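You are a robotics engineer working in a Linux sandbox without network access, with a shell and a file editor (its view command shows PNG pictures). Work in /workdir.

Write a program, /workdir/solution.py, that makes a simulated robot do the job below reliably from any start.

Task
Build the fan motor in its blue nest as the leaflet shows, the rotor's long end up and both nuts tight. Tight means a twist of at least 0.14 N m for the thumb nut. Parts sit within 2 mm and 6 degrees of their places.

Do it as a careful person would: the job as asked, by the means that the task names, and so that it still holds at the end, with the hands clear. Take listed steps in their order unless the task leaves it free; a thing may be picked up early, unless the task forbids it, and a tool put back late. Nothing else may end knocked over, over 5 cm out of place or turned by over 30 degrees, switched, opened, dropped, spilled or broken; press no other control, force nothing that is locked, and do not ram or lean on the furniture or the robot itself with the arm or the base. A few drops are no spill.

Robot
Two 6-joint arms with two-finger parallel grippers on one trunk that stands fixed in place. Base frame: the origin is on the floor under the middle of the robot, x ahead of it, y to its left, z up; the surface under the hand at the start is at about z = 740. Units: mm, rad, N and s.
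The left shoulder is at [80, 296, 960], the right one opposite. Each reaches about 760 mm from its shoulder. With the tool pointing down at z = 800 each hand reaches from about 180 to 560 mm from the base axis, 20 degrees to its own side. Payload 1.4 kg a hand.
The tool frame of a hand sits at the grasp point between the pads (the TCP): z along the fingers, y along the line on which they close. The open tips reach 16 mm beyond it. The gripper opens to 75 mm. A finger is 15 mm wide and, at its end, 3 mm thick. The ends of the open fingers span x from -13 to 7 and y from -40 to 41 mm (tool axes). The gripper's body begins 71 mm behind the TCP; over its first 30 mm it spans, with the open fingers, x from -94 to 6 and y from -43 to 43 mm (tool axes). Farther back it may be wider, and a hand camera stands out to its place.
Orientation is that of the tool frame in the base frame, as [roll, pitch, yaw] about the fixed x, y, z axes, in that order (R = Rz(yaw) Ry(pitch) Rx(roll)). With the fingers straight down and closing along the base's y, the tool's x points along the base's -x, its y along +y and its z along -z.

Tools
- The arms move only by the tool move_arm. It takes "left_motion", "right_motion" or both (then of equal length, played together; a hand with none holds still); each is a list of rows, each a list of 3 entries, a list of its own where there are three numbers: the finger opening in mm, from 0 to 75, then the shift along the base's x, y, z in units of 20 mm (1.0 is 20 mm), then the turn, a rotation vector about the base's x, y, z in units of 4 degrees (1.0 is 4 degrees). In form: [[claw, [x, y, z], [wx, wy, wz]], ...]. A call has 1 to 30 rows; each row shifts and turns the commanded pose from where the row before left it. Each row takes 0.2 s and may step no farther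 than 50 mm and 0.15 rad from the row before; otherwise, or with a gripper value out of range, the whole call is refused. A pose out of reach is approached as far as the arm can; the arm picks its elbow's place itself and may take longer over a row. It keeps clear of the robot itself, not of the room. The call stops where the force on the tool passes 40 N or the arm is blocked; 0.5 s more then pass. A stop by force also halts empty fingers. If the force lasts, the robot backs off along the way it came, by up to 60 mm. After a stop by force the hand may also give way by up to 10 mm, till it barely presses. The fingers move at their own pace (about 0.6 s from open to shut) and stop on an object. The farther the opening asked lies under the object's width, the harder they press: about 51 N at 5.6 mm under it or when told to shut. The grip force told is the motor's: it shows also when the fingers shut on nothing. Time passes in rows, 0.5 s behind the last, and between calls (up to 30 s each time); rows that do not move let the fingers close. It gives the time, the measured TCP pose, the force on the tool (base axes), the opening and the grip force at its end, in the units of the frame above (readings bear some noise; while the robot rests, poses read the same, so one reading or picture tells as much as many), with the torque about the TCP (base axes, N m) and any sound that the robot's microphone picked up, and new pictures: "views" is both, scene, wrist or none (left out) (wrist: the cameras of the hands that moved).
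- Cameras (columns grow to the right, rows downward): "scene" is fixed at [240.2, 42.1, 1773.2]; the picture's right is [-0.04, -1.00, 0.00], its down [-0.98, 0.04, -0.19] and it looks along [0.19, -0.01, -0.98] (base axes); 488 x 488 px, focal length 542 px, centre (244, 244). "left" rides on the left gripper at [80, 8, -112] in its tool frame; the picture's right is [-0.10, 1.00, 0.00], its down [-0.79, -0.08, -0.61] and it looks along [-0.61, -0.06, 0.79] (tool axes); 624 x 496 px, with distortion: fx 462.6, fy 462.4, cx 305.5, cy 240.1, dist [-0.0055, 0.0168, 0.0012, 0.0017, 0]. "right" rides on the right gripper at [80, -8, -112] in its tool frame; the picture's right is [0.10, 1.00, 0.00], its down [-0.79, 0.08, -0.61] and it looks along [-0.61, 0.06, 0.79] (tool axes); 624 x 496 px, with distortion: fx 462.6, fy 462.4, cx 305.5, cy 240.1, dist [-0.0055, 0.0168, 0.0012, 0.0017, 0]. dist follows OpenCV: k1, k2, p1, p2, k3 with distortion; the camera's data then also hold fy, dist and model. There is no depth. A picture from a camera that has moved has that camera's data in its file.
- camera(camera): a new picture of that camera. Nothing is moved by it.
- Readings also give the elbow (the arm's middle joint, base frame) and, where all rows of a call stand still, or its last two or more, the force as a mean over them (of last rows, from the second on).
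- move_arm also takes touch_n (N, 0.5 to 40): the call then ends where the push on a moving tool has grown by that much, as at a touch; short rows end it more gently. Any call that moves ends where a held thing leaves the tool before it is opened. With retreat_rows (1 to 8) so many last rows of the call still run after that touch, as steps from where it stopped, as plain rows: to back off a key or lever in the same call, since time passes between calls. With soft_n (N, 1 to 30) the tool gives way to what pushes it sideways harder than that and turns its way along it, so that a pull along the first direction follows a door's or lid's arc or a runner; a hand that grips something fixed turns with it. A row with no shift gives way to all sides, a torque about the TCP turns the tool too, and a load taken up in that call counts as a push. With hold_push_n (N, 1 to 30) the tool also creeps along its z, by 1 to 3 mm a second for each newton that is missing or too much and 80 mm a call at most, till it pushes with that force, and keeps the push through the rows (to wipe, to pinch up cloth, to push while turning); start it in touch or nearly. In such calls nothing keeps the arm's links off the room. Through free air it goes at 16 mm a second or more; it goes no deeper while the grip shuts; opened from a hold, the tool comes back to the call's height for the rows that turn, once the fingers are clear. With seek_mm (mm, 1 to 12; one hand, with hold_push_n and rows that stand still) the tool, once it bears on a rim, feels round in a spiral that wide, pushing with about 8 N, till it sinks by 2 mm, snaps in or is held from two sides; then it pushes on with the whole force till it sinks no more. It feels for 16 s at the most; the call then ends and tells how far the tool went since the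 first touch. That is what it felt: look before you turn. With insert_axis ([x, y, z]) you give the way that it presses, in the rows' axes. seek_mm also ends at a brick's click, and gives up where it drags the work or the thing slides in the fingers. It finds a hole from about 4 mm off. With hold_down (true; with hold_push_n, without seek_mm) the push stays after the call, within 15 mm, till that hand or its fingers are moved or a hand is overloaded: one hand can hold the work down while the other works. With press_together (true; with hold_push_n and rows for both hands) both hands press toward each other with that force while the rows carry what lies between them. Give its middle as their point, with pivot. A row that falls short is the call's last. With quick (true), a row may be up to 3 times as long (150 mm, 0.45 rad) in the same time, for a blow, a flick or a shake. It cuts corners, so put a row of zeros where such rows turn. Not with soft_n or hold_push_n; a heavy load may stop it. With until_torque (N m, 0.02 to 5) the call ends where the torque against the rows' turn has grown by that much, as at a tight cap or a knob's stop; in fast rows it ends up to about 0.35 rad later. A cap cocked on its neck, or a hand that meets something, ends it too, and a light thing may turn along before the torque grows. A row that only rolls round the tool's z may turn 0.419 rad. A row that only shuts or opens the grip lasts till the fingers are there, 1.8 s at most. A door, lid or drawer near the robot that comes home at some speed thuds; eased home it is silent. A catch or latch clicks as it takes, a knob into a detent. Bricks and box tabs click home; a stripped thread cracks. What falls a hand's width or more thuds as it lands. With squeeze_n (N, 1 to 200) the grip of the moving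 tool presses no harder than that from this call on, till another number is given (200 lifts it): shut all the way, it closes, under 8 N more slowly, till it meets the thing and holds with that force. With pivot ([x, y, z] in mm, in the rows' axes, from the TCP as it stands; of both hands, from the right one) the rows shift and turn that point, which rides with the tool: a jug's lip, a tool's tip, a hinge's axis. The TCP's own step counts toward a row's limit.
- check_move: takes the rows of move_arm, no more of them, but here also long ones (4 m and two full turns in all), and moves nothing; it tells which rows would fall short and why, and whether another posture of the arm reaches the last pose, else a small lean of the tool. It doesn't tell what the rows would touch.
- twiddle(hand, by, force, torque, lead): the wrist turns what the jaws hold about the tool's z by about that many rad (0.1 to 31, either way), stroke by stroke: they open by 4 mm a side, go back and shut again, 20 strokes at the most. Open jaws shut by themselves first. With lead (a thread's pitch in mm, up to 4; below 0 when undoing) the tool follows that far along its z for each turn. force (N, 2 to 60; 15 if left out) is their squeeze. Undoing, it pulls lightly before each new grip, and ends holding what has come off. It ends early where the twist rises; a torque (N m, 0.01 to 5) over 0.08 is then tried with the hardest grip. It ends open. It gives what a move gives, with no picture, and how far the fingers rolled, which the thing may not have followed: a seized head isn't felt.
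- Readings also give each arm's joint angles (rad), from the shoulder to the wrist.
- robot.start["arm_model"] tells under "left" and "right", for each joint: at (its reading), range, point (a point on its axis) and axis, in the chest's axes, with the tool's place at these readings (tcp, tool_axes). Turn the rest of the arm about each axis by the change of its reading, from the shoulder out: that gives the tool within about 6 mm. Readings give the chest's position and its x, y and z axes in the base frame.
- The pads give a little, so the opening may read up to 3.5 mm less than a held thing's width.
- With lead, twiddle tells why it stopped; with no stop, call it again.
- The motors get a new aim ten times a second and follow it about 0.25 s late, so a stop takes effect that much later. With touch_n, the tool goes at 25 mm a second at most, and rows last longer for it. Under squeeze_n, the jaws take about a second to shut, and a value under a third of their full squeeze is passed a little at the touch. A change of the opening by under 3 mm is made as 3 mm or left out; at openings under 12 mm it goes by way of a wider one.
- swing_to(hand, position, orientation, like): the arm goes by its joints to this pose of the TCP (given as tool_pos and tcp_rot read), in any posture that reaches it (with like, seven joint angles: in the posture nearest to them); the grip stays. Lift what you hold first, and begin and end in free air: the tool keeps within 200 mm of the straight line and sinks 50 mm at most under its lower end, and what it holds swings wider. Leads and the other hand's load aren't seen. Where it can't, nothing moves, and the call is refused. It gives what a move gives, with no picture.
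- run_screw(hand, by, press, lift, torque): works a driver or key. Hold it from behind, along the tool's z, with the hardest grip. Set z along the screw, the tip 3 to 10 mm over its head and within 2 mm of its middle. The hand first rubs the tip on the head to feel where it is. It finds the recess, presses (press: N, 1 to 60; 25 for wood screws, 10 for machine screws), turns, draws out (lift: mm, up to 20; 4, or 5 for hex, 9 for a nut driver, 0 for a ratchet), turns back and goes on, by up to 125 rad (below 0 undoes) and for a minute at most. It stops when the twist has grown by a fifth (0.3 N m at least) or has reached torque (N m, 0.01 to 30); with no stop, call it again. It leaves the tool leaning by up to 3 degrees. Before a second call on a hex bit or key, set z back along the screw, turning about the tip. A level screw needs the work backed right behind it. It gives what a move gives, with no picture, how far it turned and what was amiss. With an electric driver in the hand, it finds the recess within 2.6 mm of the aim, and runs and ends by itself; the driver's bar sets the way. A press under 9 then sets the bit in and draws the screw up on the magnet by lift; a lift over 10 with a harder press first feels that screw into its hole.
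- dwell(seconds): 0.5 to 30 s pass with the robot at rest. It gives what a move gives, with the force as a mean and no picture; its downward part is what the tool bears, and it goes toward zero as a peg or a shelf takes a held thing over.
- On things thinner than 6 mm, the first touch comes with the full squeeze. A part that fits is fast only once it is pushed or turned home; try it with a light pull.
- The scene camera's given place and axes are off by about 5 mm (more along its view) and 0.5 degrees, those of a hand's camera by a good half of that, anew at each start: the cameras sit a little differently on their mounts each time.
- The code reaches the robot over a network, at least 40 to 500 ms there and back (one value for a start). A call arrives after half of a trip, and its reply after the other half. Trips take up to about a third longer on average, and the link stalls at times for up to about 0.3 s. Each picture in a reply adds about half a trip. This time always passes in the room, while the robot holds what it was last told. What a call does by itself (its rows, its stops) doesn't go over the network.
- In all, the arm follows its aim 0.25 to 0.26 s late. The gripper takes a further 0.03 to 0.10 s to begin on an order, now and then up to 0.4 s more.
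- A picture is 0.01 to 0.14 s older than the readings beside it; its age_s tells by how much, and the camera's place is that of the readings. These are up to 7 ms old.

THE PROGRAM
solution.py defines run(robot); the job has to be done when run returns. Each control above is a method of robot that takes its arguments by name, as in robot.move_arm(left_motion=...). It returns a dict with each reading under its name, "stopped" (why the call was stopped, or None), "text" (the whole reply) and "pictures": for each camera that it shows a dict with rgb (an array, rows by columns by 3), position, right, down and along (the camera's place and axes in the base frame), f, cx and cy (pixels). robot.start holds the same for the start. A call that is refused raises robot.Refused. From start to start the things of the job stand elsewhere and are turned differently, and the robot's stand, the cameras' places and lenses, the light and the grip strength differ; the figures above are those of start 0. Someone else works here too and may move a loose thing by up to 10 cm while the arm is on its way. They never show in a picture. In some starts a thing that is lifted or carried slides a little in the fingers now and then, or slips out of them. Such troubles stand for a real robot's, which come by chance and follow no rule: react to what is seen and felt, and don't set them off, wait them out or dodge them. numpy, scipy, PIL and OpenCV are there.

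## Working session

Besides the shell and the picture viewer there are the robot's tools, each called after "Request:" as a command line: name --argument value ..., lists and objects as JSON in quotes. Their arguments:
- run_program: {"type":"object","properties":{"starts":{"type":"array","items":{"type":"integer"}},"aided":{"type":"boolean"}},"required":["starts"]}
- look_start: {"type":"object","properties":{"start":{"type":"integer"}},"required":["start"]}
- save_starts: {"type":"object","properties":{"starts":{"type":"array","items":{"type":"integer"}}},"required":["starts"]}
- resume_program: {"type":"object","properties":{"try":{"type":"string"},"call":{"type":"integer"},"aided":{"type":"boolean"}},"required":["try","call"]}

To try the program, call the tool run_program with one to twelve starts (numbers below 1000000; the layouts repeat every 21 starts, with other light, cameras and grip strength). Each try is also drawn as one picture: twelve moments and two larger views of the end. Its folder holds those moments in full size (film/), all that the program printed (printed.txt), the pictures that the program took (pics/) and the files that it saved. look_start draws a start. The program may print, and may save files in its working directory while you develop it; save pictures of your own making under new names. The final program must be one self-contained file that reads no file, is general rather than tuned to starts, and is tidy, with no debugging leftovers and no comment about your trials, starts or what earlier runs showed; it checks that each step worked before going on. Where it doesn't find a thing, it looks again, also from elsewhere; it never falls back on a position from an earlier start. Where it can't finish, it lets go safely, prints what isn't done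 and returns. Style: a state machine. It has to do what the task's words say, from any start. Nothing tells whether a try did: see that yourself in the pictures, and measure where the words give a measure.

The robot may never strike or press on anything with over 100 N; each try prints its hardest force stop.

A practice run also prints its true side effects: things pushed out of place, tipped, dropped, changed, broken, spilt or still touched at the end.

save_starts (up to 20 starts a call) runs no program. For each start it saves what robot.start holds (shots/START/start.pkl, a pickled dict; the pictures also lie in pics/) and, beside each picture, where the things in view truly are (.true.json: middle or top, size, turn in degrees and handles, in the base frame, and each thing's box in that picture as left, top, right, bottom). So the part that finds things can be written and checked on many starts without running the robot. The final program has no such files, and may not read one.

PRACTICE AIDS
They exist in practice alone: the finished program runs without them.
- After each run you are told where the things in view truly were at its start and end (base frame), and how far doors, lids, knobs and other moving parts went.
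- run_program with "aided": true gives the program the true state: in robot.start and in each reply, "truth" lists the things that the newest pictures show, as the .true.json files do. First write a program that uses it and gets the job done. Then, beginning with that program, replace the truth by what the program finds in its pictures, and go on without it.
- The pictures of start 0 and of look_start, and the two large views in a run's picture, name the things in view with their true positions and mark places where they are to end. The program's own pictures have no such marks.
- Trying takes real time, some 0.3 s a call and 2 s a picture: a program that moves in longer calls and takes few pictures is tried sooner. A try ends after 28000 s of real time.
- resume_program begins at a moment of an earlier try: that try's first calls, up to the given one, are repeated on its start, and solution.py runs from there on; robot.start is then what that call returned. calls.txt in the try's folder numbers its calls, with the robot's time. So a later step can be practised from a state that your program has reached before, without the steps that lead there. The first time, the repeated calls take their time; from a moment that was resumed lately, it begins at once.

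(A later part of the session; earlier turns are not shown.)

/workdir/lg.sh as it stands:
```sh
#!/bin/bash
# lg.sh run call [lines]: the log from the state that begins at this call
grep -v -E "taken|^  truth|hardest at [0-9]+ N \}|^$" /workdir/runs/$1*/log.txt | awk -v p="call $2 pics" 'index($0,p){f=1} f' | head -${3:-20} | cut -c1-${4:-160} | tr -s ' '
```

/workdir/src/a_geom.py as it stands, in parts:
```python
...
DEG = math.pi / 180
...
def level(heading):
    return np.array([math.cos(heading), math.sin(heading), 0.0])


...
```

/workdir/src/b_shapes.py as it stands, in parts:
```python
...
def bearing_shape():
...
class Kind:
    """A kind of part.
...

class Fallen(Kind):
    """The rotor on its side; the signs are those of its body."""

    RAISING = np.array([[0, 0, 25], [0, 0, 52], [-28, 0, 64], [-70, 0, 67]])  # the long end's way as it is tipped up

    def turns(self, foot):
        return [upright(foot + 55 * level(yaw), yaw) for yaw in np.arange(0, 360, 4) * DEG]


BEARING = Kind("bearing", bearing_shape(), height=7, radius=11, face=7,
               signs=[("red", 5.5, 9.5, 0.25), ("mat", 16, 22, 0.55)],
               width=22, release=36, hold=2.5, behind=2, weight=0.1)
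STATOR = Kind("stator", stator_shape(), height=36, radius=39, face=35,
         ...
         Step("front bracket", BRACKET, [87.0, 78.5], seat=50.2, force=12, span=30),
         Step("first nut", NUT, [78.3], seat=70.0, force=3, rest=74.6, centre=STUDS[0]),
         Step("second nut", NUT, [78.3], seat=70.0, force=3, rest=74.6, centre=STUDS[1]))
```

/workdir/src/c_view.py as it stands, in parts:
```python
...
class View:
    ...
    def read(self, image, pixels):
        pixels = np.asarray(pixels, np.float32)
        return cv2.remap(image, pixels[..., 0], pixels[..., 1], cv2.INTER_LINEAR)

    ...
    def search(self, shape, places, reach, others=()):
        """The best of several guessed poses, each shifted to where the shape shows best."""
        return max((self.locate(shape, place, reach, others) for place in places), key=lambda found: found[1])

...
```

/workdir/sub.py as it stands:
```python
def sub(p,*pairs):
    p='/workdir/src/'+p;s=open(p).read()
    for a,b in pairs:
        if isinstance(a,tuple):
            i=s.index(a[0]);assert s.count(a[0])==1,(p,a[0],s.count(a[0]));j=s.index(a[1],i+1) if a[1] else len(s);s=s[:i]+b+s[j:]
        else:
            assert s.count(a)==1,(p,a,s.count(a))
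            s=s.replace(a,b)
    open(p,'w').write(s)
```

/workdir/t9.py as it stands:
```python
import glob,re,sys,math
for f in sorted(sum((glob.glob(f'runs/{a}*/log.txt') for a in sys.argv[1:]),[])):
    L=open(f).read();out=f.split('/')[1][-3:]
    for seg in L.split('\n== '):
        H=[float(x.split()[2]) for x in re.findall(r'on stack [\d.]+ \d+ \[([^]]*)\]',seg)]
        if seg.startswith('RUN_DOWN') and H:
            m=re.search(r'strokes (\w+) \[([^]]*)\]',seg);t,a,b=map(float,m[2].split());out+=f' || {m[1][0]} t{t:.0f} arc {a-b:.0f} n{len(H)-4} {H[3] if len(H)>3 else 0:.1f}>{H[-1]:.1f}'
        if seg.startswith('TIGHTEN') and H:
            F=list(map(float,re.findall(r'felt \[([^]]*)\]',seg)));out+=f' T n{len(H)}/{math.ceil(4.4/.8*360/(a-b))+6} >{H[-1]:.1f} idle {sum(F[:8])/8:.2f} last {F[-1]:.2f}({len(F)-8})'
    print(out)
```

Request:
run_program --starts '[134,135,136,137,138,139,140,141,142,143,144,145]' --aided true

```text
start 134: the program ran to its end; ended at 481 s after 215 calls; force stops 0; side effects: none; picture: runs/071_start134/film.png
truly, at the start (base frame, mm): ball bearing middle [688.0, 43.0, 743.0], turned -108.0 degrees; ball bearing middle [368.0, 77.0, 743.0], turned 169.0 degrees; wound stator middle [531.0, 164.0, 758.0], turned 123.0 degrees; rotor middle [414.0, 21.0, 786.0], turned 66.0 degrees; front motor bracket middle [426.0, -86.0, 752.0], turned -178.0 degrees; thumb nut middle [465.0, 79.0, 746.0], turned 5.0 degrees; thumb nut middle [368.0, -227.0, 746.0], turned -146.0 degrees; rear motor bracket middle [535.0, -10.0, 783.0], turned -90.0 degrees
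truly, at the end (base frame, mm): ball bearing middle [714.0, 35.0, 743.0], turned -115.0 degrees; wound stator middle [534.0, -10.0, 780.0], turned -180.0 degrees; rotor middle [534.0, -10.0, 796.0], turned 49.0 degrees; front motor bracket middle [426.0, -86.0, 752.0], turned -178.0 degrees; thumb nut middle [465.0, 79.0, 746.0], turned 5.0 degrees; thumb nut middle [368.0, -227.0, 746.0], turned -146.0 degrees; rear motor bracket middle [535.0, -10.0, 783.0], turned -90.0 degrees
Not done: upper bearing, front bracket, first nut, second nut. Last trouble: no hand can bring the bearing to its place.

start 135: the program ran to its end; ended at 1522 s after 685 calls; force stops 0; side effects: none; picture: runs/071_start135/film.png
truly, at the start (base frame, mm): ball bearing middle [436.0, 452.0, 743.0], turned 1.0 degrees; ball bearing middle [483.0, 100.0, 743.0], turned 41.0 degrees; wound stator middle [662.0, 44.0, 758.0], turned 40.0 degrees; rotor middle [470.0, 44.0, 786.0], turned -138.0 degrees; front motor bracket middle [371.0, 148.0, 752.0], turned -74.0 degrees; thumb nut middle [579.0, 288.0, 746.0], turned -91.0 degrees; thumb nut middle [662.0, -103.0, 746.0], turned 128.0 degrees; rear motor bracket middle [535.0, 190.0, 783.0], turned -90.0 degrees
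truly, at the end (base frame, mm): wound stator middle [535.0, 190.0, 780.0], turned 89.0 degrees; rotor middle [535.0, 190.0, 796.0], turned -119.0 degrees; front motor bracket middle [535.0, 190.0, 802.0], turned -91.0 degrees; thumb nut middle [558.0, 166.0, 816.0], turned -172.0 degrees; thumb nut middle [512.0, 214.0, 816.0], turned 149.0 degrees; rear motor bracket middle [535.0, 190.0, 783.0], turned -91.0 degrees
The motor is built and both nuts are tight.

start 136: the program ran to its end; ended at 1216 s after 579 calls; force stops 0; side effects: none; picture: runs/071_start136/film.png
truly, at the start (base frame, mm): ball bearing middle [447.0, 14.0, 743.0], turned -66.0 degrees; ball bearing middle [522.0, 347.0, 743.0], turned 114.0 degrees; wound stator middle [660.0, 298.0, 758.0], turned 90.0 degrees; rotor middle [377.0, 37.0, 786.0], turned -85.0 degrees; front motor bracket middle [386.0, 133.0, 752.0], turned 27.0 degrees; thumb nut middle [391.0, 314.0, 746.0], turned 116.0 degrees; thumb nut middle [504.0, -53.0, 746.0], turned 100.0 degrees; rear motor bracket middle [535.0, 190.0, 783.0], turned -90.0 degrees
truly, at the end (base frame, mm): wound stator middle [535.0, 190.0, 780.0], turned 89.0 degrees; rotor middle [535.0, 190.0, 796.0], turned -61.0 degrees; front motor bracket middle [535.0, 190.0, 802.0], turned 89.0 degrees; thumb nut middle [558.0, 166.0, 816.0], turned 48.0 degrees; thumb nut middle [512.0, 213.0, 816.0], turned 97.0 degrees; rear motor bracket middle [535.0, 190.0, 783.0], turned -91.0 degrees
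The motor is built and both nuts are tight.

start 137: the program ran to its end; ended at 1390 s after 762 calls; force stops 0; side effects: none; picture: runs/071_start137/film.png
truly, at the start (base frame, mm): ball bearing middle [439.0, 90.0, 743.0], turned -29.0 degrees; ball bearing middle [390.0, 182.0, 743.0], turned 96.0 degrees; wound stator middle [481.0, 213.0, 758.0], turned 102.0 degrees; rotor middle [433.0, 13.0, 786.0], turned -5.0 degrees; front motor bracket middle [620.0, -196.0, 752.0], turned 105.0 degrees; thumb nut middle [654.0, -73.0, 746.0], turned 161.0 degrees; thumb nut middle [550.0, -296.0, 746.0], turned -51.0 degrees; rear motor bracket middle [535.0, 40.0, 783.0], turned -90.0 degrees
truly, at the end (base frame, mm): wound stator middle [535.0, 39.0, 780.0], turned 89.0 degrees; rotor middle [535.0, 40.0, 796.0], turned -3.0 degrees; front motor bracket middle [535.0, 39.0, 802.0], turned 89.0 degrees; thumb nut middle [512.0, 64.0, 816.0], turned 154.0 degrees; thumb nut middle [558.0, 16.0, 816.0], turned -93.0 degrees; rear motor bracket middle [535.0, 40.0, 783.0], turned -91.0 degrees
The motor is built and both nuts are tight.

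start 138: the program ran to its end; ended at 1274 s after 666 calls; force stops 0; side effects: none; picture: runs/071_start138/film.png
truly, at the start (base frame, mm): ball bearing middle [523.0, -116.0, 743.0], turned -78.0 degrees; ball bearing middle [310.0, 13.0, 743.0], turned 24.0 degrees; wound stator middle [588.0, 111.0, 758.0], turned 162.0 degrees; rotor middle [507.0, -344.0, 786.0], turned 135.0 degrees; front motor bracket middle [355.0, -60.0, 752.0], turned -50.0 degrees; thumb nut middle [404.0, 43.0, 746.0], turned 129.0 degrees; thumb nut middle [380.0, -211.0, 746.0], turned 22.0 degrees; rear motor bracket middle [535.0, -10.0, 783.0], turned -90.0 degrees
truly, at the end (base frame, mm): wound stator middle [534.0, -10.0, 780.0], turned 179.0 degrees; rotor middle [535.0, -10.0, 796.0], turned 171.0 degrees; front motor bracket middle [534.0, -10.0, 802.0], turned -91.0 degrees; thumb nut middle [512.0, 14.0, 816.0], turned 96.0 degrees; thumb nut middle [558.0, -34.0, 816.0], turned -7.0 degrees; rear motor bracket middle [535.0, -10.0, 783.0], turned -91.0 degrees
The motor is built and both nuts are tight.

start 139: the program ran to its end; ended at 1997 s after 847 calls; force stops 0; side effects: none; picture: runs/071_start139/film.png
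truly, at the start (base frame, mm): ball bearing middle [382.0, 134.0, 743.0], turned 10.0 degrees; ball bearing middle [594.0, 199.0, 743.0], turned 114.0 degrees; wound stator middle [604.0, 95.0, 758.0], turned 164.0 degrees; rotor middle [418.0, -258.0, 786.0], turned -180.0 degrees; front motor bracket middle [430.0, -124.0, 752.0], turned 14.0 degrees; thumb nut middle [359.0, -1.0, 746.0], turned 126.0 degrees; thumb nut middle [418.0, -200.0, 746.0], turned -31.0 degrees; rear motor bracket middle [535.0, -10.0, 783.0], turned -90.0 degrees
truly, at the end (base frame, mm): wound stator middle [535.0, -10.0, 780.0], turned 179.0 degrees; rotor middle [535.0, -10.0, 796.0], turned 106.0 degrees; front motor bracket middle [535.0, -10.0, 802.0], turned 89.0 degrees; thumb nut middle [558.0, -34.0, 816.0], turned 48.0 degrees; thumb nut middle [512.0, 14.0, 816.0], turned -63.0 degrees; rear motor bracket middle [535.0, -10.0, 783.0], turned -91.0 degrees
The motor is built and both nuts are tight.

start 140: the program ran to its end; ended at 1555 s after 879 calls; force stops 0; side effects: none; picture: runs/071_start140/film.png
truly, at the start (base frame, mm): ball bearing middle [530.0, 134.0, 743.0], turned -82.0 degrees; ball bearing middle [490.0, 4.0, 743.0], turned -60.0 degrees; wound stator middle [645.0, 136.0, 758.0], turned 85.0 degrees; rotor middle [530.0, -341.0, 786.0], turned 102.0 degrees; front motor bracket middle [534.0, -160.0, 752.0], turned 131.0 degrees; thumb nut middle [449.0, -25.0, 746.0], turned -85.0 degrees; thumb nut middle [542.0, -230.0, 746.0], turned -162.0 degrees
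truly, at the end (base frame, mm): wound stator middle [585.0, -11.0, 780.0], turned 89.0 degrees; rotor middle [585.0, -10.0, 796.0], turned 137.0 degrees; front motor bracket middle [585.0, -10.0, 802.0], turned 89.0 degrees; thumb nut middle [608.0, -34.0, 816.0], turned -158.0 degrees; thumb nut middle [562.0, 13.0, 816.0], turned -159.0 degrees; rear motor bracket middle [585.0, -10.0, 783.0], turned -91.0 degrees
The motor is built and both nuts are tight.

start 141: the program ran to its end; ended at 1329 s after 690 calls; force stops 0; side effects: none; picture: runs/071_start141/film.png
truly, at the start (base frame, mm): ball bearing middle [304.0, -2.0, 743.0], turned 117.0 degrees; ball bearing middle [568.0, 275.0, 743.0], turned 108.0 degrees; wound stator middle [616.0, 204.0, 758.0], turned -43.0 degrees; rotor middle [626.0, 99.0, 786.0], turned 109.0 degrees; front motor bracket middle [375.0, -185.0, 752.0], turned 115.0 degrees; thumb nut middle [613.0, 33.0, 746.0], turned -58.0 degrees; thumb nut middle [471.0, -79.0, 746.0], turned 56.0 degrees
truly, at the end (base frame, mm): wound stator middle [535.0, 90.0, 780.0], turned -1.0 degrees; rotor middle [535.0, 90.0, 796.0], turned 107.0 degrees; front motor bracket middle [535.0, 90.0, 802.0], turned 179.0 degrees; thumb nut middle [512.0, 114.0, 816.0], turned -80.0 degrees; thumb nut middle [558.0, 66.0, 816.0], turned 36.0 degrees
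The motor is built and both nuts are tight.

start 142: the program ran to its end; ended at 1285 s after 656 calls; force stops 0; side effects: none; picture: runs/071_start142/film.png
truly, at the start (base frame, mm): ball bearing middle [398.0, -1.0, 743.0], turned -67.0 degrees; ball bearing middle [658.0, 207.0, 743.0], turned 108.0 degrees; wound stator middle [411.0, 94.0, 758.0], turned 44.0 degrees; rotor middle [639.0, 150.0, 786.0], turned 8.0 degrees; front motor bracket middle [636.0, 60.0, 752.0], turned -173.0 degrees; thumb nut middle [511.0, -96.0, 746.0], turned -142.0 degrees; thumb nut middle [502.0, -151.0, 746.0], turned 167.0 degrees; rear motor bracket middle [535.0, 90.0, 783.0], turned -90.0 degrees
truly, at the end (base frame, mm): wound stator middle [535.0, 90.0, 780.0], turned 89.0 degrees; rotor middle [535.0, 90.0, 796.0], turned 0.0 degrees; front motor bracket middle [535.0, 90.0, 802.0], turned 179.0 degrees; thumb nut middle [558.0, 66.0, 816.0], turned 167.0 degrees; thumb nut middle [512.0, 114.0, 816.0], turned -174.0 degrees
The motor is built and both nuts are tight.

start 143: the program ran to its end; ended at 1530 s after 701 calls; force stops 0; side effects: none; picture: runs/071_start143/film.png
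truly, at the start (base frame, mm): ball bearing middle [420.0, 45.0, 743.0], turned 137.0 degrees; ball bearing middle [439.0, 317.0, 743.0], turned 74.0 degrees; wound stator middle [318.0, 209.0, 758.0], turned -63.0 degrees; rotor middle [602.0, 20.0, 786.0], turned 76.0 degrees; front motor bracket middle [439.0, -249.0, 752.0], turned 156.0 degrees; thumb nut middle [499.0, -63.0, 746.0], turned -63.0 degrees; thumb nut middle [515.0, -119.0, 746.0], turned 158.0 degrees; rear motor bracket middle [535.0, 40.0, 783.0], turned -90.0 degrees
truly, at the end (base frame, mm): wound stator middle [535.0, 39.0, 780.0], turned -1.0 degrees; rotor middle [535.0, 40.0, 796.0], turned 74.0 degrees; front motor bracket middle [535.0, 40.0, 802.0], turned 179.0 degrees; thumb nut middle [558.0, 16.0, 816.0], turned -98.0 degrees; thumb nut middle [512.0, 64.0, 816.0], turned 122.0 degrees; rear motor bracket middle [535.0, 40.0, 783.0], turned -91.0 degrees
The motor is built and both nuts are tight.

start 144: the program ran to its end; ended at 1661 s after 798 calls; force stops 0; side effects: none; picture: runs/071_start144/film.png
truly, at the start (base frame, mm): ball bearing middle [625.0, 250.0, 743.0], turned 173.0 degrees; ball bearing middle [517.0, -14.0, 743.0], turned -42.0 degrees; wound stator middle [395.0, 327.0, 758.0], turned -100.0 degrees; rotor middle [425.0, -32.0, 786.0], turned 118.0 degrees; front motor bracket middle [562.0, -166.0, 752.0], turned -21.0 degrees; thumb nut middle [507.0, 192.0, 746.0], turned 14.0 degrees; thumb nut middle [531.0, -247.0, 746.0], turned -146.0 degrees
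truly, at the end (base frame, mm): wound stator middle [536.0, 90.0, 780.0], turned -91.0 degrees; rotor middle [536.0, 90.0, 796.0], turned 140.0 degrees; front motor bracket middle [536.0, 90.0, 802.0], turned 89.0 degrees; thumb nut middle [558.0, 67.0, 816.0], turned -45.0 degrees; thumb nut middle [512.0, 113.0, 816.0], turned -123.0 degrees
The motor is built and both nuts are tight.

start 145: the program ran to its end; ended at 1536 s after 656 calls; force stops 0; side effects: none; picture: runs/071_start145/film.png
truly, at the start (base frame, mm): ball bearing middle [427.0, 136.0, 743.0], turned -53.0 degrees; ball bearing middle [461.0, -22.0, 743.0], turned 72.0 degrees; wound stator middle [437.0, 206.0, 758.0], turned -118.0 degrees; rotor middle [513.0, 210.0, 786.0], turned 77.0 degrees; front motor bracket middle [544.0, -271.0, 752.0], turned 171.0 degrees; thumb nut middle [617.0, 113.0, 746.0], turned 152.0 degrees; thumb nut middle [471.0, -136.0, 746.0], turned -158.0 degrees; rear motor bracket middle [535.0, 90.0, 783.0], turned -90.0 degrees
truly, at the end (base frame, mm): wound stator middle [535.0, 90.0, 780.0], turned -91.0 degrees; rotor middle [535.0, 90.0, 796.0], turned 61.0 degrees; front motor bracket middle [535.0, 90.0, 802.0], turned -91.0 degrees; thumb nut middle [512.0, 114.0, 816.0], turned 104.0 degrees; thumb nut middle [558.0, 66.0, 816.0], turned -178.0 degrees
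The motor is built and both nuts are tight.
```

```bash
cd /workdir && python sm.py 071 | sed -E 's/ (run_|tigh)@[0-9]+\+[0-9]+//g' | cut -c1-900; python t9.py 071 | cut -c1-330
```

```text
071_start134: | lower bearing regr@35+15 | upper bearing pick@125+6<<the fingers missed the bearing>> reco@131+2 surv@135+6<<no hand can bring the bearing to its place>> reco@141+2 surv@144+6<<no hand can bring the bearing to its place>> reco@150+2 surv@153+6<<no hand can bring the bearing to its place>> reco@159+2 surv@162+6<<no hand can bring the bearing to its place>> reco@168+2 surv@171+6<<no hand can bring the bearing to its place>> reco@177+2 surv@180+6<<no hand can bring the bearing to its place>> reco@186+2 surv@189+6<<no hand can bring the bearing to its place>> reco@195+2 surv@198+6<<no hand can bring the bearing to its place>> reco@204+2 surv@207+6<<no hand can bring the bearing to its place>> give@213+0 || GIVE_UP t 477.6 real 504
071_start135: | stator pick@62+12~4/7 set_@74+10 | upper bearing inse@155+23 | first nut inse@230+30 | second nut set_@463+10 | first nut || FINISH t 1518.2 real 2399
071_start136: | upper bearing inse@128+21 | first nut | second nut | first nut || FINISH t 1212.4 real 2108
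071_start137: | lower bearing find@0+4 | first nut inse@194+18 | second nut pick@561+25 | first nut || FINISH t 1386.0 real 2533
071_start138: | first nut | second nut | first nut || FINISH t 1270.5 real 2517
071_start139: | lower bearing pick@20+7~2/-0 regr@33+15 | rotor inse@101+1{ 102 stopped in row 5 (right hand): the held thing left the tool; the }<<stopped in row 5 (right hand): the held thing left the tool;>> reco@102+2 rais@116+9~9/6 set_@125+9~2/-0 inse@147+1{ 148 stopped in row 5 (right hand): the held thing left the tool; the }<<stopped in row 5 (right hand): the held thing left the tool;>> reco@148+2 rais@162+9~8/7 set_@171+10 | front bracket pick@245+1<<the front bracket is no longer where it was>> reco@246+1 inse@262+1{ 263 stopped in row 5 (right hand): the held thing left the tool; the }<<stopped in row 5 (right hand): the held thing left the tool;>> reco@263+2 | first nut inse@311+7<<something holds the first nut up>> reco@318+2 | second nut inse@655+15 | first nut || FINISH t 1993.2 real 3285
071_start140: | lower bearing regr@34+15 | upper bearing inse@129+24 | first nut | second nut inse@562+50<<the second nut does not go in>> reco@612+2 | first nut || FINISH t 1551.8 real 3017
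071_start141: | lower bearing regr@34+26 | upper bearing pick@136+13 inse@149+21 | first nut | second nut pick@469+9~2/4 set_@478+9 | first nut || FINISH t 1325.9 real 2044
071_start142: | lower bearing regr@34+21 | upper bearing pick@129+12 inse@141+23 | first nut pick@202+19 | second nut set_@453+10 | first nut || FINISH t 1281.4 real 2155
071_start143: | lower bearing regr@33+15 | stator surv@69+15 | first nut | second nut inse@498+18 | first nut || FINISH t 1525.9 real 2384
071_start144: | lower bearing regr@34+16 | stator pres@90+9 | rotor pick@106+7~28/21<<the rotor does not sit well in the fingers>> reco@113+2 set_@115+8~31/26 rais@134+7~13/10 set_@141+10~2/1 | upper bearing pick@184+13 | front bracket set_@223+10 inse@246+9~2/-0 | first nut | second nut pick@568+14 set_@582+10 pick@598+19 | first nut || FINISH t 1657.1 real 2652
071_start145: | lower bearing regr@34+22 | front bracket set_@168+9 | first nut | second nut | first nut || FINISH t 1531.4 real 2115
134
135 || l t18 arc 84 n12 74.8>72.3 T n16/30 >70.2 idle 0.07 last 0.33(3) || l t30 arc 132 n10 75.2>72.3 T n9/21 >70.6 idle 0.10 last 0.31(5) || l t18 arc 84 n0 70.2>70.2 T n3/30 >70.4 idle 0.06 last 0.39(5)
136 || l t18 arc 90 n12 74.9>72.3 T n15/28 >70.0 idle 0.08 last 0.34(4) || l t26 arc 132 n9 75.0>72.4 T n10/21 >70.3 idle 0.07 last 0.28(5) || l t18 arc 90 n0 70.2>70.2 T n3/28 >70.2 idle 0.09 last 0.34(6)
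137 || l t30 arc 54 n27 74.4>72.4 T n24/43 >70.2 idle 0.09 last 0.38(1) || l t30 arc 132 n11 75.4>72.2 T n8/21 >70.8 idle 0.10 last 0.36(1) || l t30 arc 54 n0 70.1>70.1 T n3/43 >70.2 idle 0.08 last 0.44(2)
138 || r t34 arc 72 n16 74.7>72.3 T n19/34 >70.0 idle 0.10 last 0.42(8) || l t30 arc 132 n10 75.1>72.2 T n9/21 >70.5 idle 0.12 last 0.32(1) || r t34 arc 66 n0 70.2>70.2 T n3/36 >70.1 idle 0.12 last 0.44(7)
139 || r t34 arc 54 n23 74.7>72.4 T n28/43 >69.8 idle 0.13 last 0.62(2) || l t30 arc 132 n10 75.4>72.3 T n9/21 >70.5 idle 0.12 last 0.39(7) || r t34 arc 60 n0 69.9>69.9 T n3/40 >69.8 idle 0.12 last 0.41(3)
140 || r t42 arc 48 n25 74.9>72.3 T n26/48 >70.1 idle 0.10 last 0.47(6) || l t34 arc 84 n16 75.3>72.4 T n13/30 >70.6 idle 0.11 last 0.38(3) || r t42 arc 48 n0 70.2>70.2 T n3/48 >70.1 idle 0.12 last 0.37(6)
141 || l t26 arc 72 n17 74.9>72.4 T n17/34 >69.9 idle 0.09 last 0.40(6) || l t26 arc 132 n10 75.0>72.1 T n9/21 >70.3 idle 0.10 last 0.35(2) || l t26 arc 72 n0 70.2>70.2 T n3/34 >70.2 idle 0.08 last 0.38(1)
142 || l t26 arc 78 n16 74.9>72.2 T n15/32 >70.3 idle 0.08 last 0.35(1) || l t26 arc 132 n11 75.4>72.3 T n8/21 >70.7 idle 0.09 last 0.34(3) || l t26 arc 78 n0 70.3>70.3 T n3/32 >70.5 idle 0.07 last 0.31(1)
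143 || l t30 arc 60 n18 74.6>72.4 T n23/39 >70.1 idle 0.07 last 0.37(4) || l t30 arc 132 n11 75.4>72.2 T n8/21 >70.7 idle 0.11 last 0.37(7) || l t30 arc 54 n0 70.0>70.0 T n3/43 >70.1 idle 0.09 last 0.40(3)
144 || l t30 arc 60 n26 74.7>72.2 T n19/39 >70.1 idle 0.09 last 0.37(1) || l t26 arc 132 n9 74.7>72.3 T n10/21 >70.0 idle 0.08 last 0.28(3) || l t30 arc 60 n0 69.8>69.8 T n3/39 >69.9 idle 0.08 last 0.31(1)
145 || l t26 arc 78 n16 74.9>72.2 T n16/32 >70.1 idle 0.07 last 0.32(2) || l t30 arc 132 n10 75.1>72.2 T n9/21 >70.4 idle 0.09 last 0.29(1) || l t26 arc 78 n0 70.2>70.2 T n3/32 >70.2 idle 0.08 last 0.35(3)
```

```bash
cd /workdir && grep -B6 "PICK upper bearing call 125" runs/071_start134/log.txt | cut -c1-200; ./lg.sh 071_start134 125 16 220; grep -E "plan .*\[(68|69)[0-9]\.[0-9]* " -A9 runs/0[4-7]*/log.txt | grep -E "plan|closed" | cut -c1-130 | tail -20; sed -n 1,42p src/b_shapes.py
```

```text
  truth [('ball bear', 688.0, 43.0, 0.0, 0), ('ball bear', 534.0, -10.0, 14.0, 0), ('wound sta', 534.0, -10.0, 22.0, 0), ('rotor', 534.0, -10.0, 10.0, 0), ('front mot', 426.0, -86.0, 0.0, 0), ('thumb 

== SURVEY upper bearing call 119 pics 75 t 254.7 real 314
  chart [('front bracket', 431.0, -88.0), ('thumb nut', 365.0, -225.0), ('thumb nut', 473.0, 80.0), ('bearing', 696.0, 33.0)]
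  plan left 47.9 [695.72  32.9  740.  ] [ 50.  -22.5   0. ] right

== PICK upper bearing call 125 pics 80 t 269.4 real 329
== PICK upper bearing call 125 pics 80 t 269.4 real 329
 see 0.9 [-1.58 0.53 -0.35 0.01 -0. 0.01] miss [-15.39 8.07 54.92 -0.53 -0.79 0.16]
 see 0.9 [ 0.22 -0.78 0.44 0.01 0. 0.01] miss [-1.86 1.5 17.65 -0.33 -0.31 0.08]
 see 0.83 [-0.19 -0.93 0.23 0.03 -0.02 0. ] miss [-0.19 0.42 4.39 -0.18 -0.06 0.04]
 see 0.79 [-0.11 -0.35 -0.2 -0.01 0.02 0.01] miss [ 0.39 0.57 0.47 -0.37 0.11 0.03]
 closed 0.0 [ 8.48 0.16 19.82]
TROUBLE PICK the fingers missed the bearing
== RECOVER upper bearing call 131 pics 84 t 282.1 real 337
== CHECK upper bearing call 133 pics 84 t 284.8 real 338
[0.94/66][0.85/447] on stack 0.39 139 [ 0.38 0.4 64.06 2.29 -2.01 0. ]
== SURVEY upper bearing call 135 pics 85 t 289.9 real 342
 chart [('bearing', 722.0, 21.0), ('thumb nut', 473.0, 77.0), ('front bracket', 429.0, -86.0), ('thumb nut', 366.0, -226.0)]
TROUBLE SURVEY no hand can bring the bearing to its place
== RECOVER upper bearing call 141 pics 90 t 304.7 real 357
== CHECK upper bearing call 143 pics 90 t 308.2 real 358
[0.88/64][0.87/455] on stack 0.39 139 [-0.1 0.17 67.7 1.99 1.48 0. ]
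runs/049_start113/log.txt:  plan left 43.2 [684.12  59.76 740.  ] [ 46.   -22.5  -32.94] None
runs/065_start21/log.txt:  plan left 14.4 [681.12 169.04 739.99] [ 34.   -15.   -21.31] None
runs/065_start21/log.txt-  closed 7.0 [34.64  0.71 67.75]
runs/068_start21/log.txt:  plan left 13.4 [680.36 168.82 740.  ] [ 34.  -15.  -22.5] None
runs/071_start134/log.txt:  plan left 47.9 [695.72  32.9  740.  ] [ 50.  -22.5   0. ] right
runs/071_start134/log.txt-  closed 0.0 [ 8.48  0.16 19.82]


# ---------------------------------------------------------------------------------------------
# The gripper, in its tool frame
# ---------------------------------------------------------------------------------------------

FINGER_FRONT = 6.5  # x of the straight face on the camera's side
FINGER_END = 16.4  # z of the tips
FINGER_THICKNESS = [(16.4, 2.9), (-10.5, 7.8), (-47.0, 22.5), (-61.0, 24.0)]  # z, outer y
FINGER_BACK = [(16.4, -5.2, 0.0), (4.0, -16.6, 0.2), (-16.0, -34.6, 1.4), (-36.0, -53.2, 2.8),
               (-61.0, -90.0, 4.0)]  # z, x and inner y of the sloping edge
FINGER_SIDE = 15.3  # the greatest thickness behind the front face
LENS = np.array([80.0, 0.0, -112.0])
CAMERA_BODY = np.array([88.0, 0.0, -122.0, 19.0])  # x, y, z, radius
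HAND_BALLS = np.array([[-10, 0, -20, 62], [-43, 0, -86, 80], [-43, 0, -150, 60], [40, 0, -115, 36],
                       [88, 0, -122, 36]], float)  # x, y, z, radius


def finger_section(z):
    """(x of the sloping edge, inner y, outer y) of a finger at a place along it."""
    back, thickness = np.array(FINGER_BACK[::-1]), np.array(FINGER_THICKNESS[::-1])
    return (np.interp(z, back[:, 0], back[:, 1]), np.interp(z, back[:, 0], back[:, 2]),
            np.interp(z, thickness[:, 0], thickness[:, 1]))


@functools.lru_cache(maxsize=64)
def gripper_points(opening):
    """Points on the fingers and on the lower side of the gripper and its camera."""
    points = []
    for z in np.arange(FINGER_END, -61, -4.0):
        back, inner, outer = finger_section(z)
        for share in np.linspace(0, 1, 2 + int((FINGER_FRONT - back) / 7)):
            x = FINGER_FRONT + share * (back - FINGER_FRONT)
            for y in np.linspace(inner, min(outer, FINGER_SIDE) if share else outer, 2 + int(outer / 8)):
                points += [(x, opening / 2 + y, z), (x, -opening / 2 - y, z)]
    points += itertools.product(np.linspace(-40, 7, 4), np.linspace(-1, 1, 13) * (opening / 2 + 25), [-60])
    points += itertools.product(np.linspace(-94, 7, 9), np.linspace(-45, 45, 9), [-71])
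    points += itertools.product((15, 30, 45, 60), (-12, 0, 12), [-100])
    points += [CAMERA_BODY[:3] + [CAMERA_BODY[3] * math.cos(angle), y, CAMERA_BODY[3] * math.sin(angle)]
               for angle in np.arange(-1, 3.5, 0.6) for y in (-24, -12, 0, 12, 24)]
    return np.array(points, float)
```

```bash
cd /workdir && cat > e12.py <<'E'
from sub import sub
sub('b_shapes.py',
('class Fallen(Kind):','''class Low(Kind):
    """A part that well tilted fingers reach with a corner only, which then has to lie abreast of its axis."""

    def grasp(self, foot, heading, tilt):
        return super().grasp(foot + np.interp(tilt / DEG, [18, 50], [0, 2.5]) * level(heading), heading, tilt)


class Fallen(Kind):'''),
('''BEARING = Kind("bearing", bearing_shape(), height=7, radius=11, face=7,
               signs=[("red", 5.5, 9.5, 0.25), ("mat", 16, 22, 0.55)],
               width''','''BEARING = Low("bearing", bearing_shape(), height=7, radius=11, face=7,
              signs=[("red", 5.5, 9.5, 0.25), ("mat", 16, 22, 0.55)],
              width'''))
E
python e12.py; ./lg.sh 071_start139 311 22 150; ./lg.sh 071_start140 562 66 130
```

```text
== INSERT first nut call 311 pics 187 t 784.4 real 818
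[h0.90][0.00/0][0.81/262] hover (2.695745158591616, 122.67115539706492)
[h0.86][1.00/13][0.74/445] -> [94.67] [-0.2 -0. 0. ] [-1. 0.8 94.9] 
[h0.83][0.94/32][0.68/515] -> [81.3] [-0.2 -0.8 0. ] [ 1. 0.3 83.8] 
[h0.87][0.94/32][0.70/514] -> [81.3] [-0.2 -0.6 -0. ] [ 0.7 0.2 83.6] 
[h0.85][0.94/33][0.72/515] -> [81.3] [-0.3 -0.6 0. ] [ 0.7 0.3 83.4] 
[h0.86][0.94/32][0.71/514] -> [81.3] [-0.2 -0.7 0. ] [ 0.7 0.3 83.4] 
[h0.81][0.90/50][0.73/526] -> [81.3] [-0.7 0.4 -0. ] [-1.3 -0.9 79.6] 
TROUBLE INSERT something holds the first nut up
== RECOVER first nut call 318 pics 194 t 800.1 real 835
== INSERT first nut call 320 pics 194 t 803.3 real 839
[h0.91][0.00/0][0.80/297] hover (1.585004523973083, 117.38496031444947)
[h0.90][0.95/22][0.73/480] -> [89.38] [-0.2 0.1 0. ] [-0.5 1.3 89.9] 
[h0.82][0.92/38][0.72/517] -> [81.3] [-0.5 -0.3 -0.1] [ 0.7 -0.2 81.1] 
[h0.81][0.92/38][0.73/514] -> [79.3 74.8] [-0.2 -0.7 -0.1] [ 2.4 0.9 78.6] 
[h0.82][0.94/35][0.71/514] -> [78.14] [-0.1 -0.7 -0.1] [ 2.3 0.8 78.7] -2.0
[h0.82][0.93/44][0.72/522] -> [78.23] [-0.3 -0.3 -0.1] [ 0.9 0.1 78.6] -2.0
[h0.86][0.93/40][0.72/520] -> [78.06] [-0.2 -0.5 -0.2] [ 0.8 0.2 78.6] -2.0
 -> [85.3] [-0.4 -0. -0.2] [-0.8 -0.6 83. ] 
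[h0.90][0.96/50][0.71/526] -> [81.3] [-0.5 0.1 -0.2] [-1.2 -0.9 80. ] 
[h0.88][0.92/48][0.72/528] -> [79.3 74.8] [-0.2 -0.2 0. ] [-0.4 0.1 77.9] 
[h0.85][0.88/56][0.73/535] -> [74.93] [-0.7 0.1 -0.1] [-1. -0.9 75.2] -2.0
== INSERT second nut call 562 pics 207 t 981.7 real 1673
[h0.88][0.00/0][0.86/366] hover (1.0091942520962365, 123.79581508203898)
[h0.90][0.87/30][0.81/585] -> [95.8] [ 0.3 0.6 -0.1] [-2.5 -1.5 93.5] 
[h0.90][0.87/52][0.79/620] -> [81.3] [ 0.2 0.4 -0. ] [-0.8 -0.9 81.8] 
[h0.93][0.84/45][0.76/617] -> [79.3 74.8] [ 0.5 -0.2 -0.1] [ 2.3 1.2 79.3] 
[h0.90][0.84/43][0.78/625] -> [78.83] [ 0.5 -0.2 -0.1] [ 2. 1. 79.6] -2.0
[h0.94][0.84/44][0.78/620] -> [79.09] [ 0.5 0.1 -0. ] [ 1.9 1.2 79.5] -2.0
[h0.91][0.88/43][0.78/626] -> [79.02] [ 0.7 -0.3 -0. ] [ 2. 1.3 79.4] -2.0
 -> [85.3] [ 0.5 0. -0. ] [ 1.2 0.6 83.8] 
[h0.93][0.81/43][0.80/626] -> [81.3] [ 0.6 -0.1 -0. ] [ 1.3 0.8 80.8] 
[h0.88][0.90/48][0.79/620] -> [79.3 74.8] [ 0.7 -0.2 0.1] [ 1.1 0.6 79.3] 
[h0.90][0.80/45][0.79/627] -> [78.85] [0.5 0. 0. ] [ 1.1 0.6 79.5] -2.0
[h0.88][0.88/49][0.80/626] -> [78.97] [0.4 0.3 0.1] [-0.2 -0.2 79.5] -2.0
[h0.88][0.86/56][0.79/630] -> [79.04] [ 0.3 0.5 -0.1] [ 0. -0.1 79.4] -2.0
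 -> [85.3] [0.1 0.3 0.1] [ 1.6 -0. 81.5] 
[h0.89][0.91/43][0.78/628] -> [81.3] [ 0.3 0.4 -0.1] [ 0.8 0.2 81.7] 
[h0.86][0.88/48][0.79/619] -> [79.3 74.8] [ 0.6 -0.5 0. ] [ 1.5 -0.1 79.6] 
[h0.86][0.88/48][0.79/626] -> [79.15] [ 0.4 -0.2 0. ] [ 0.9 -0.4 79.5] -2.0
[h0.90][0.91/75][0.77/637] -> [78.95] [0.1 0.7 0.1] [-2.3 -1.8 76.6] -2.0
[h0.88][0.91/77][0.78/634] -> [76.15] [0.1 0.7 0.1] [-2. -1.7 76.4] -2.0
[h0.89][0.91/79][0.79/633] -> [73.41] [ 0.2 0.6 -0. ] [-2. -1.6 76.4] -2.0
 -> [85.3] [-0. 1. -0.] [-2.7 -1.8 77.7] 
[h0.89](!)[0.86/49][0.78/636] -> [81.3] [ 0.6 -0. -0. ] [ 0.7 0. 80.4] 
[h0.86][0.89/45][0.78/616] -> [79.3 74.8] [ 1.1 -0.2 0.1] [ 2.2 2. 79.4] 
[h0.85][0.89/46][0.78/625] -> [78.93] [0.7 0.1 0. ] [ 1.4 1.5 79.5] -2.0
[h0.91][0.88/49][0.79/626] -> [78.96] [0.7 0.2 0.1] [ 1.3 1.4 79.5] -2.0
[h0.90][0.87/45][0.77/629] -> [78.98] [0.8 0.1 0. ] [ 1.5 1.5 79.4] -2.0
 -> [85.3] [0.7 0. 0.1] [-0.4 0.3 87.2] 
[h0.89][0.86/50][0.79/628] -> [81.3] [0.7 0. 0. ] [-0.4 -0. 82.4] 
[h0.84][0.84/63][0.76/633] -> [79.3 74.8] [0.6 0.3 0. ] [-1. -0.3 78.7] 
[h0.79][0.93/67][0.76/634] -> [75.68] [-0.3 1.3 -0.1] [-1.5 -1.1 77.3] -2.0
[h0.85][0.91/65][0.76/643] -> [74.31] [ 0.4 0.2 -0. ] [-1.9 -1.4 76.3] -2.4886795918828852
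 -> [85.3] [-0.2 0.9 -0. ] [-2. -1.9 77.2] 
[h0.85][0.93/72][0.76/640] -> [81.3] [ 0.1 0.4 -0.1] [-1.5 -1.5 76.6] 
[h0.85](!)[0.91/75][0.78/634] -> [79.3 74.8] [0.1 0.4 0.2] [-1.4 -1.3 76.3] 
[h0.89][0.93/73][0.77/637] -> [75.79] [0. 0.5 0.1] [-1.3 -1.3 76.3] -2.0
[h0.85][0.90/77][0.77/637] -> [75.8] [0. 0.5 0.1] [-1.4 -1.3 76.3] -2.0
[h0.90][0.90/73][0.76/639] -> [75.82] [0.1 0.4 0.1] [-1.3 -1.2 76.3] -2.0
[h0.85][0.87/79][0.75/636] -> [73.27] [0.1 0.5 0. ] [-1.3 -1.2 76.2] -2.0
 -> [85.3] [0.5 0.3 0.2] [-0.8 0.3 86.8] 
[h0.90][0.87/53][0.78/631] -> [81.3] [0.5 0.4 0. ] [-1. -0.3 81.2] 
[h0.86][0.88/51][0.76/626] -> [79.3 74.8] [ 0.9 -0.2 0.1] [ 1.1 1.3 79.2] 
[h0.89][0.83/47][0.78/629] -> [78.71] [ 0.9 -0.1 -0. ] [ 0.5 1.1 79.2] -2.0
[h0.88][0.88/52][0.77/625] -> [78.7] [0.5 0.5 0. ] [ 0.6 1.1 79.2] -2.0
[h0.88][0.86/50][0.79/626] -> [78.7] [ 0.7 0.4 -0. ] [ 0.3 1. 79.4] -2.0
TROUBLE INSERT the second nut does not go in
== RECOVER second nut call 612 pics 245 t 1066.2 real 1902
== INSERT second nut call 614 pics 245 t 1068.4 real 1906
[h0.91][0.00/0][0.89/359] hover (4.695363798068412, 121.67809451234825)
[h0.86][0.79/28][0.80/589] -> [93.68] [ 0.5 0.4 -0.1] [-0.9 -0.7 92.2] 
[h0.88][0.84/43][0.79/631] -> [81.3] [0.4 0.1 0. ] [-0.3 -0.5 84.7] 
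[h0.89][0.87/46][0.79/632] -> [81.3] [0.5 0.2 0. ] [-0.2 -0.1 82.8] 
[h0.84][0.89/61][0.75/636] -> [79.3 74.8] [ 0.5 0.2 -0. ] [-0.3 -0.7 78.6] 
[h0.84][0.82/61][0.77/637] -> [75.59] [0.5 0.4 0. ] [-0.5 -0.8 78.5] -2.0
 -> [85.3] [0.8 0.3 0. ] [ 0.6 0. 87.1] 
[h0.86][0.89/56][0.79/634] -> [81.3] [ 0.2 0.1 -0.2] [ 0.5 -1.8 79.4] 
[h0.84][0.88/75][0.75/635] -> [79.3 74.8] [0.3 0.6 0. ] [-1.6 -1.2 76.3] 
[h0.81][0.80/70][0.75/635] -> [75.79] [0.3 0.5 0.1] [-1.4 -1.2 76.1] -2.0
[h0.82][0.91/74][0.75/634] -> [75.62] [0.2 0.6 0.2] [-1.5 -1.2 76.1] -2.0
[h0.81][0.92/74][0.74/632] -> [75.65] [0.2 0.6 0.2] [-1.4 -1.1 76.1] -2.0
== RELEASE second nut call 627 pics 256 t 1089.3 real 1957
== CHECK second nut call 630 pics 256 t 1093.4 real 1964
[0.93/58][0.83/595] on stack 0.94 115 [-0.46 0.18 75.59 0.67 -1.26 0. ]
== RUN_DOWN second nut call 631 pics 257 t 1094.9 real 1966
 strokes left [ 34. 13.06 -70.94]
[0.88/33][0.84/529] on stack 0.94 114 [-0.35 0.54 75.35 -1.46 -0.68 0. ]
```

```bash
cd /workdir && cat > t10.py <<'E'
import glob,re,sys,math
for f in sorted(sum((glob.glob(f'runs/{a}*/log.txt') for a in sys.argv[2:]),[])):
    L=open(f).read();out=f.split('/')[1][-3:];S=L.split('\n== ')
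    for i,seg in enumerate(S):
        if seg.startswith('INSERT') and sys.argv[1] in seg.split('\n')[0]:
            out+=' ||'
            for m in re.finditer(r'-> \[([^]]*)\] \[[^]]*\] \[([^]]*)\] ?(\S*)',seg):
                t=float(m[1].split()[-1]);p=list(map(float,m[2].split()))
                if len(m[1].split())==2 or m[3]: out+=(' /' if len(m[1].split())==2 else ' ')+'%.1f'%p[2]
            m=re.search(r'on stack ([\d.]+) \d+ \[([^]]*)\]',S[i+2]) if i+2<len(S) else None
            if m: out+=' =%s'%m[2].split()[2]
    print(out)
E
python t10.py nut 058 070 071 | cut -c1-330
```

```text
112 || /78.6 78.6 78.6 78.6 /78.4 78.8 78.6 78.6 /75.4 =75.27 || /75.6 =75.43
114 || /78.9 79.4 79.2 77.8 /78.1 78.1 77.9 /77.4 74.2 =75.65 || /75.9 =75.43
115
116 || /78.4 78.3 78.3 78.6 78.0 /76.1 75.0 =74.64 || /79.1 79.1 79.1 79.1 /79.0 79.1 78.9 79.0 /76.1 =75.57
117 || /77.7 75.2 =74.98 || /75.5 =74.89
118 || /78.8 78.9 78.7 78.8 /78.6 78.7 78.5 /78.0 75.0 =74.83 || /78.6 78.1 /75.6 =75.33
119 || /77.6 74.9 =74.87 || /75.4 =75.42
120 || /78.3 78.6 78.3 78.5 /78.5 78.7 78.3 78.6 /75.5 =74.91 || /77.3 78.4 78.3 78.3 /78.1 78.3 78.1 /78.2 76.9 75.5 =74.89
121
122 || /77.7 75.3 =74.48 || /78.4 76.0 =75.47
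123 || /78.8 78.9 79.0 78.9 /78.7 78.9 79.0 78.8 /78.8 78.7 /75.6 =74.31 || /77.7 75.0 =74.35
124
126 || /78.7 78.9 /78.7 78.6 /78.8 78.8 78.7 78.8 /78.6 78.6 78.6 /78.5 75.5 =75.08 || /79.2 79.3 79.3 79.2 /79.1 79.2 79.2 79.1 /78.9 76.2 76.1 =75.2
127 || /78.6 79.2 78.0 76.0 =75.62 || /75.4 =75.45
128 || /78.8 78.9 78.9 78.8 /78.7 78.7 78.7 /78.8 78.8 79.0 78.7 /78.7 78.8 78.6 79.0 /78.7 78.7 /78.7 78.7 78.9 78.8 /78.7 78.8 78.7 78.7 || /75.9 =74.89 || /78.9 79.0 79.0 78.8 /76.0 =75.6
129 || /75.8 =74.47 || /78.5 78.5 78.6 78.5 /75.6 =75.99
130 || /78.9 78.9 78.9 78.9 /77.9 76.4 75.3 =74.55 || /75.8 =75.41
131 || /78.3 75.6 =75.07 || /78.4 78.4 78.2 /78.3 78.3 78.3 78.2 /78.0 75.6 =75.
132 || /78.4 78.4 78.3 78.3 /77.6 75.1 =74.82 || /78.8 78.9 78.8 78.7 /78.7 78.7 78.6 /78.6 78.7 78.7 78.7 /78.6 78.7 78.9 78.7 /75.5 =75.3
133 || /78.4 75.2 =75.45 || /75.2 =74.89
134
135 || /78.5 78.6 /78.6 78.6 78.9 78.5 /78.5 78.6 78.6 78.6 /78.5 78.5 78.6 78.7 /75.6 =75.11 || /75.5 =75.46
136 || /75.2 =75.17 || /75.4 =75.08
137 || /78.8 78.9 79.1 78.9 /78.6 78.6 78.9 /74.9 =75.01 || /76.0 =75.53
138 || /78.4 78.5 /77.7 75.2 =75.22 || /75.7 =75.16
139 || || /78.6 78.7 78.6 78.6 /77.9 75.2 =74.65 || /78.8 78.8 79.0 78.9 /78.7 78.7 76.4 76.0 =75.22
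140 || /75.5 =75.49 || /79.3 79.6 79.5 79.4 /79.3 79.5 79.5 79.4 /79.6 79.5 76.6 76.4 76.4 /79.4 79.5 79.5 79.4 /78.7 77.3 76.3 /76.3 76.3 76.3 76.3 76.2 /79.2 79.2 79.2 79.4 || /78.6 78.5 /76.3 76.1 76.1 76.1 =75.59
141 || /75.4 =75.29 || /75.3 =74.73
142 || /78.3 75.9 =74.71 || /78.8 79.1 77.7 76.1 75.8 =75.27
143 || /78.6 78.6 78.8 78.7 /75.4 =74.66 || /79.1 79.3 79.1 79.0 /79.0 79.0 79.2 79.0 /76.1 =75.4
144 || /75.6 =75.51 || /78.7 78.8 78.8 78.6 78.7 /75.2 =74.64
145 || /78.6 78.7 78.6 78.6 /75.9 =75.06 || /77.4 74.7 =74.74
```

```bash
cd /workdir && sed -i 's/rest=74.6, centre/rest=74.6, through=1.6, centre/' src/b_shapes.py && for k in "lower" stator rotor upper front; do echo "# $k"; python t10.py $k 070 071 | cut -c1-200 | grep "||" | sed 's/ ||//' | tr '\n' ';'; echo; done
```

```text
# lower
121 /17.0 =14.36;122 /17.2 =14.18;123 /18.1 18.1 18.1 18.0 /18.2 18.1 18.0 18.0 =14.67;124 /17.3;126 /16.8 17.0 =15.9;127 /17.7 =14.63;128 /17.2 =14.84;129 /17.2 =15.79;130 /17.4 =15.33;131 /17.6 17.5 =16.2;132 /17.4;133 18.2 /18.0 18.2 18.1 18.0 /17.3 =14.08;134 /17.7 =14.73;135 /17.5 =14.77;136 /17.5 =16.32;137 /17.8 =15.72;138 /17.7 =14.88;139 /17.3 =14.15;140 /18.2 17.5 =14.98;141 /17.6 =14.37;142 /18.0 =15.71;143 /17.3 =14.72;144 /18.2 =14.91;145 /18.3 =14.38;
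# stator
121 /66.7 45.1 =23.09;122 /70.9 70.5 64.2 57.4 44.6 34.3 22.8 =23.05;123 /66.2 =23.41;126 /63.7 23.0 =22.79;127 /67.1 =22.95;128 /68.5 60.7 50.9 30.3 =21.82;129 /66.2 45.5 26.1 22.5 =22.79;130 /64.3 =22.79;131 /63.9 =22.81;132 /65.1 43.1 22.8 =22.78;133 /70.7 70.6 70.7 70.5 /66.8 35.1 24.5 =22.37;134 /62.6 =22.87;135 /65.5 =23.12;136 /66.1 =23.;137 /65.7 =22.99;138 /67.0 =22.76;139 /67.3 =22.56;140 /61.9 =22.74;141 /66.6 =23.33;142 /62.9 =23.13;143 /66.4 45.9 28.4 23.0 =22.84;144 /66.6 47.7 37.6 27.0 22.9 =23.95;145 /67.8 38.5 27.8 22.9 =23.21;
# rotor
121 /35.8 31.6 /24.6 /15.7 10.1 =9.36;122 /34.1 /27.6 22.4 /13.1 8.9 =9.46;123 /35.2 29.3 /20.1 /14.7 8.9 =9.77;126 /35.1 30.9 /23.8 /16.2 11.6 9.5 =9.3;127 /34.1 30.9 /22.8 /15.7 9.5 =9.2;128 /33.8 /28.1 22.2 /16.9 9.8 =9.62;129 /33.2 /27.4 23.0 /15.4 11.7 9.0 =9.52;130 /34.6 29.3 /23.9 /19.3 19.1 18.4 19.5 18.3 15.2 10.1 =9.55;131 /34.9 29.5 /22.4 /13.7 9.0 =9.87;132 /32.6 /29.3 23.3 /12.7 9.5 =9.71;133 /33.7 /27.3 21.5 /16.4 13.1 9.0 =9.43;134 /34.0 /27.0 19.9 /13.5 9.2 =9.74;135 /36.5 29.8 /22.1 /13.9 9.0 =9.15;136 /34.9 29.8 /22.1 /16.4 10.3 =8.77;137 /35.8 26.0 19.8 /16.0 10.8 =9.44;138 /30.4 /29.6 22.4 /12.3 9.3 =9.65;139 =22.62 || =32.01 || /35.3 29.9 /21.5 /15.4 12.7 9.3 =9.73;140 /33.2 /24.3 /14.2 =9.72;141 /35.1 29.8 /23.8 /18.2 15.9 12.8 9.0 =9.81;142 /33.8 /26.5 23.1 /16.3 11.9 9.0 =9.08;143 /34.7 28.9 /22.5 /15.1 10.1 =9.83;144 /33.1 /27.7 19.8 /11.4 =9.36;145 /31.9 /26.2 /17.7 10.7 =8.72;
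# upper
121 /101.3 101.3 101.2 101.1 101.1 99.0 99.1 98.1 98.0 96.4 91.9 91.4 83.6 80.3 76.3 74.2 70.8 68.6 65.5 60.6 58.7 =59.23;122 /98.7 91.4 83.6 74.0 63.3 59.5 =59.08;123 /100.5 92.3 83.9 73.2 63.2 58.2 =59.12;126 /98.5 78.7 70.2 59.1 =59.03;127 /101.2 96.2 91.6 83.9 72.4 58.2 =59.25;128 /101.5 96.6 87.5 77.1 66.8 =58.92;129 /102.2 102.3 102.2 102.2 102.0 102.1 102.0 96.5 96.6 92.5 88.7 86.8 85.1 79.0 76.6 75.3 70.1 69.8 63.0 58.0 =59.14;130 /101.2 101.7 101.4 101.7 101.1 101.0 101.5 101.0 97.6 97.6 96.6 94.7 93.2 90.1 90.2 81.8 80.4 74.4 73.0 70.0 68.8 62.7 60.7 59.3 =59.09;131 /100.9 100.9 101.0 101.2 100.6 100.8 100.4 98.0 97.8 97.5 97.2 91.1 90.1 85.8 85.2 75.1 74.4 63.5 58.7 =59.27;132 /100.3 97.8 88.0 67.5 =59.08;133 /98.4 =59.08;135 /101.1 100.8 100.8 100.7 98.6 98.6 98.3 97.6 94.0 92.0 92.0 86.5 80.6 77.8 75.0 71.7 70.6 67.4 64.4 61.7 58.2 =59.27;136 /101.0 101.0 100.8 99.1 98.8 98.0 97.6 97.5 92.6 92.3 85.0 82.7 79.2 74.1 71.4 68.9 65.1 60.7 59.3 =58.54;137 /99.1 91.1 76.3 =59.;138 /101.5 93.9 88.0 74.2 66.1 58.6 =58.92;139 /92.4 71.9 58.4 =59.16;140 /101.6 101.5 101.9 101.4 101.5 101.5 101.4 98.9 97.9 97.8 97.9 97.3 94.4 89.5 80.5 80.5 71.9 70.3 66.4 66.4 58.5 =58.46;141 /100.3 100.2 100.0 99.0 99.0 97.5 97.6 97.3 97.4 91.1 84.7 84.5 79.9 79.9 70.3 69.9 61.6 61.0 57.9 =58.76;142 /101.5 101.3 101.2 100.9 98.8 98.6 97.3 96.2 94.6 91.5 89.3 86.4 82.8 79.4 77.7 76.8 68.7 63.9 61.1 58.4 =58.94;143 /97.5 60.3 58.3 =58.6;144 /96.1 =59.18;145 /98.3 79.2 67.5 =58.58;
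# front
122 /76.6 /70.9 50.9 =51.08;123 /84.4 /74.2 56.2 51.0 =50.68;126 /83.0 /77.5 71.6 65.2 51.0 =50.83;127 /83.0 /77.2 76.4 69.3 66.8 59.1 51.0 =50.63;128 /84.4 /73.1 53.7 50.8 =50.61;129 /84.5 /75.2 56.6 50.9 =50.67;130 /85.5 80.4 /72.5 65.8 56.2 51.3 =50.88;131 /82.2 /74.9 55.4 51.2 =50.92;132 78.9 /67.1 60.6 50.7 =50.62;133 /82.2 /73.9 54.8 51.3 =51.3;135 /84.2 /77.3 72.3 69.5 63.0 51.8 50.9 =50.57;136 /84.3 /75.8 56.4 50.9 =50.84;137 /83.1 /75.0 =50.89;138 /83.9 /72.1 52.3 51.7 =50.69;139 =49.7 || /83.9 /76.0 57.8 50.7 =50.88;140 /87.4 81.8 /70.5 63.6 56.9 51.0 =50.77;141 /82.8 /75.4 50.6 =50.42;142 /85.0 79.1 /72.7 66.0 55.2 50.6 =50.5;143 /79.8 /73.3 56.8 51.3 =51.14;144 /83.2 /76.5 68.1 62.0 51.1 =51.08;145 /81.3 /72.3 =50.84;
```

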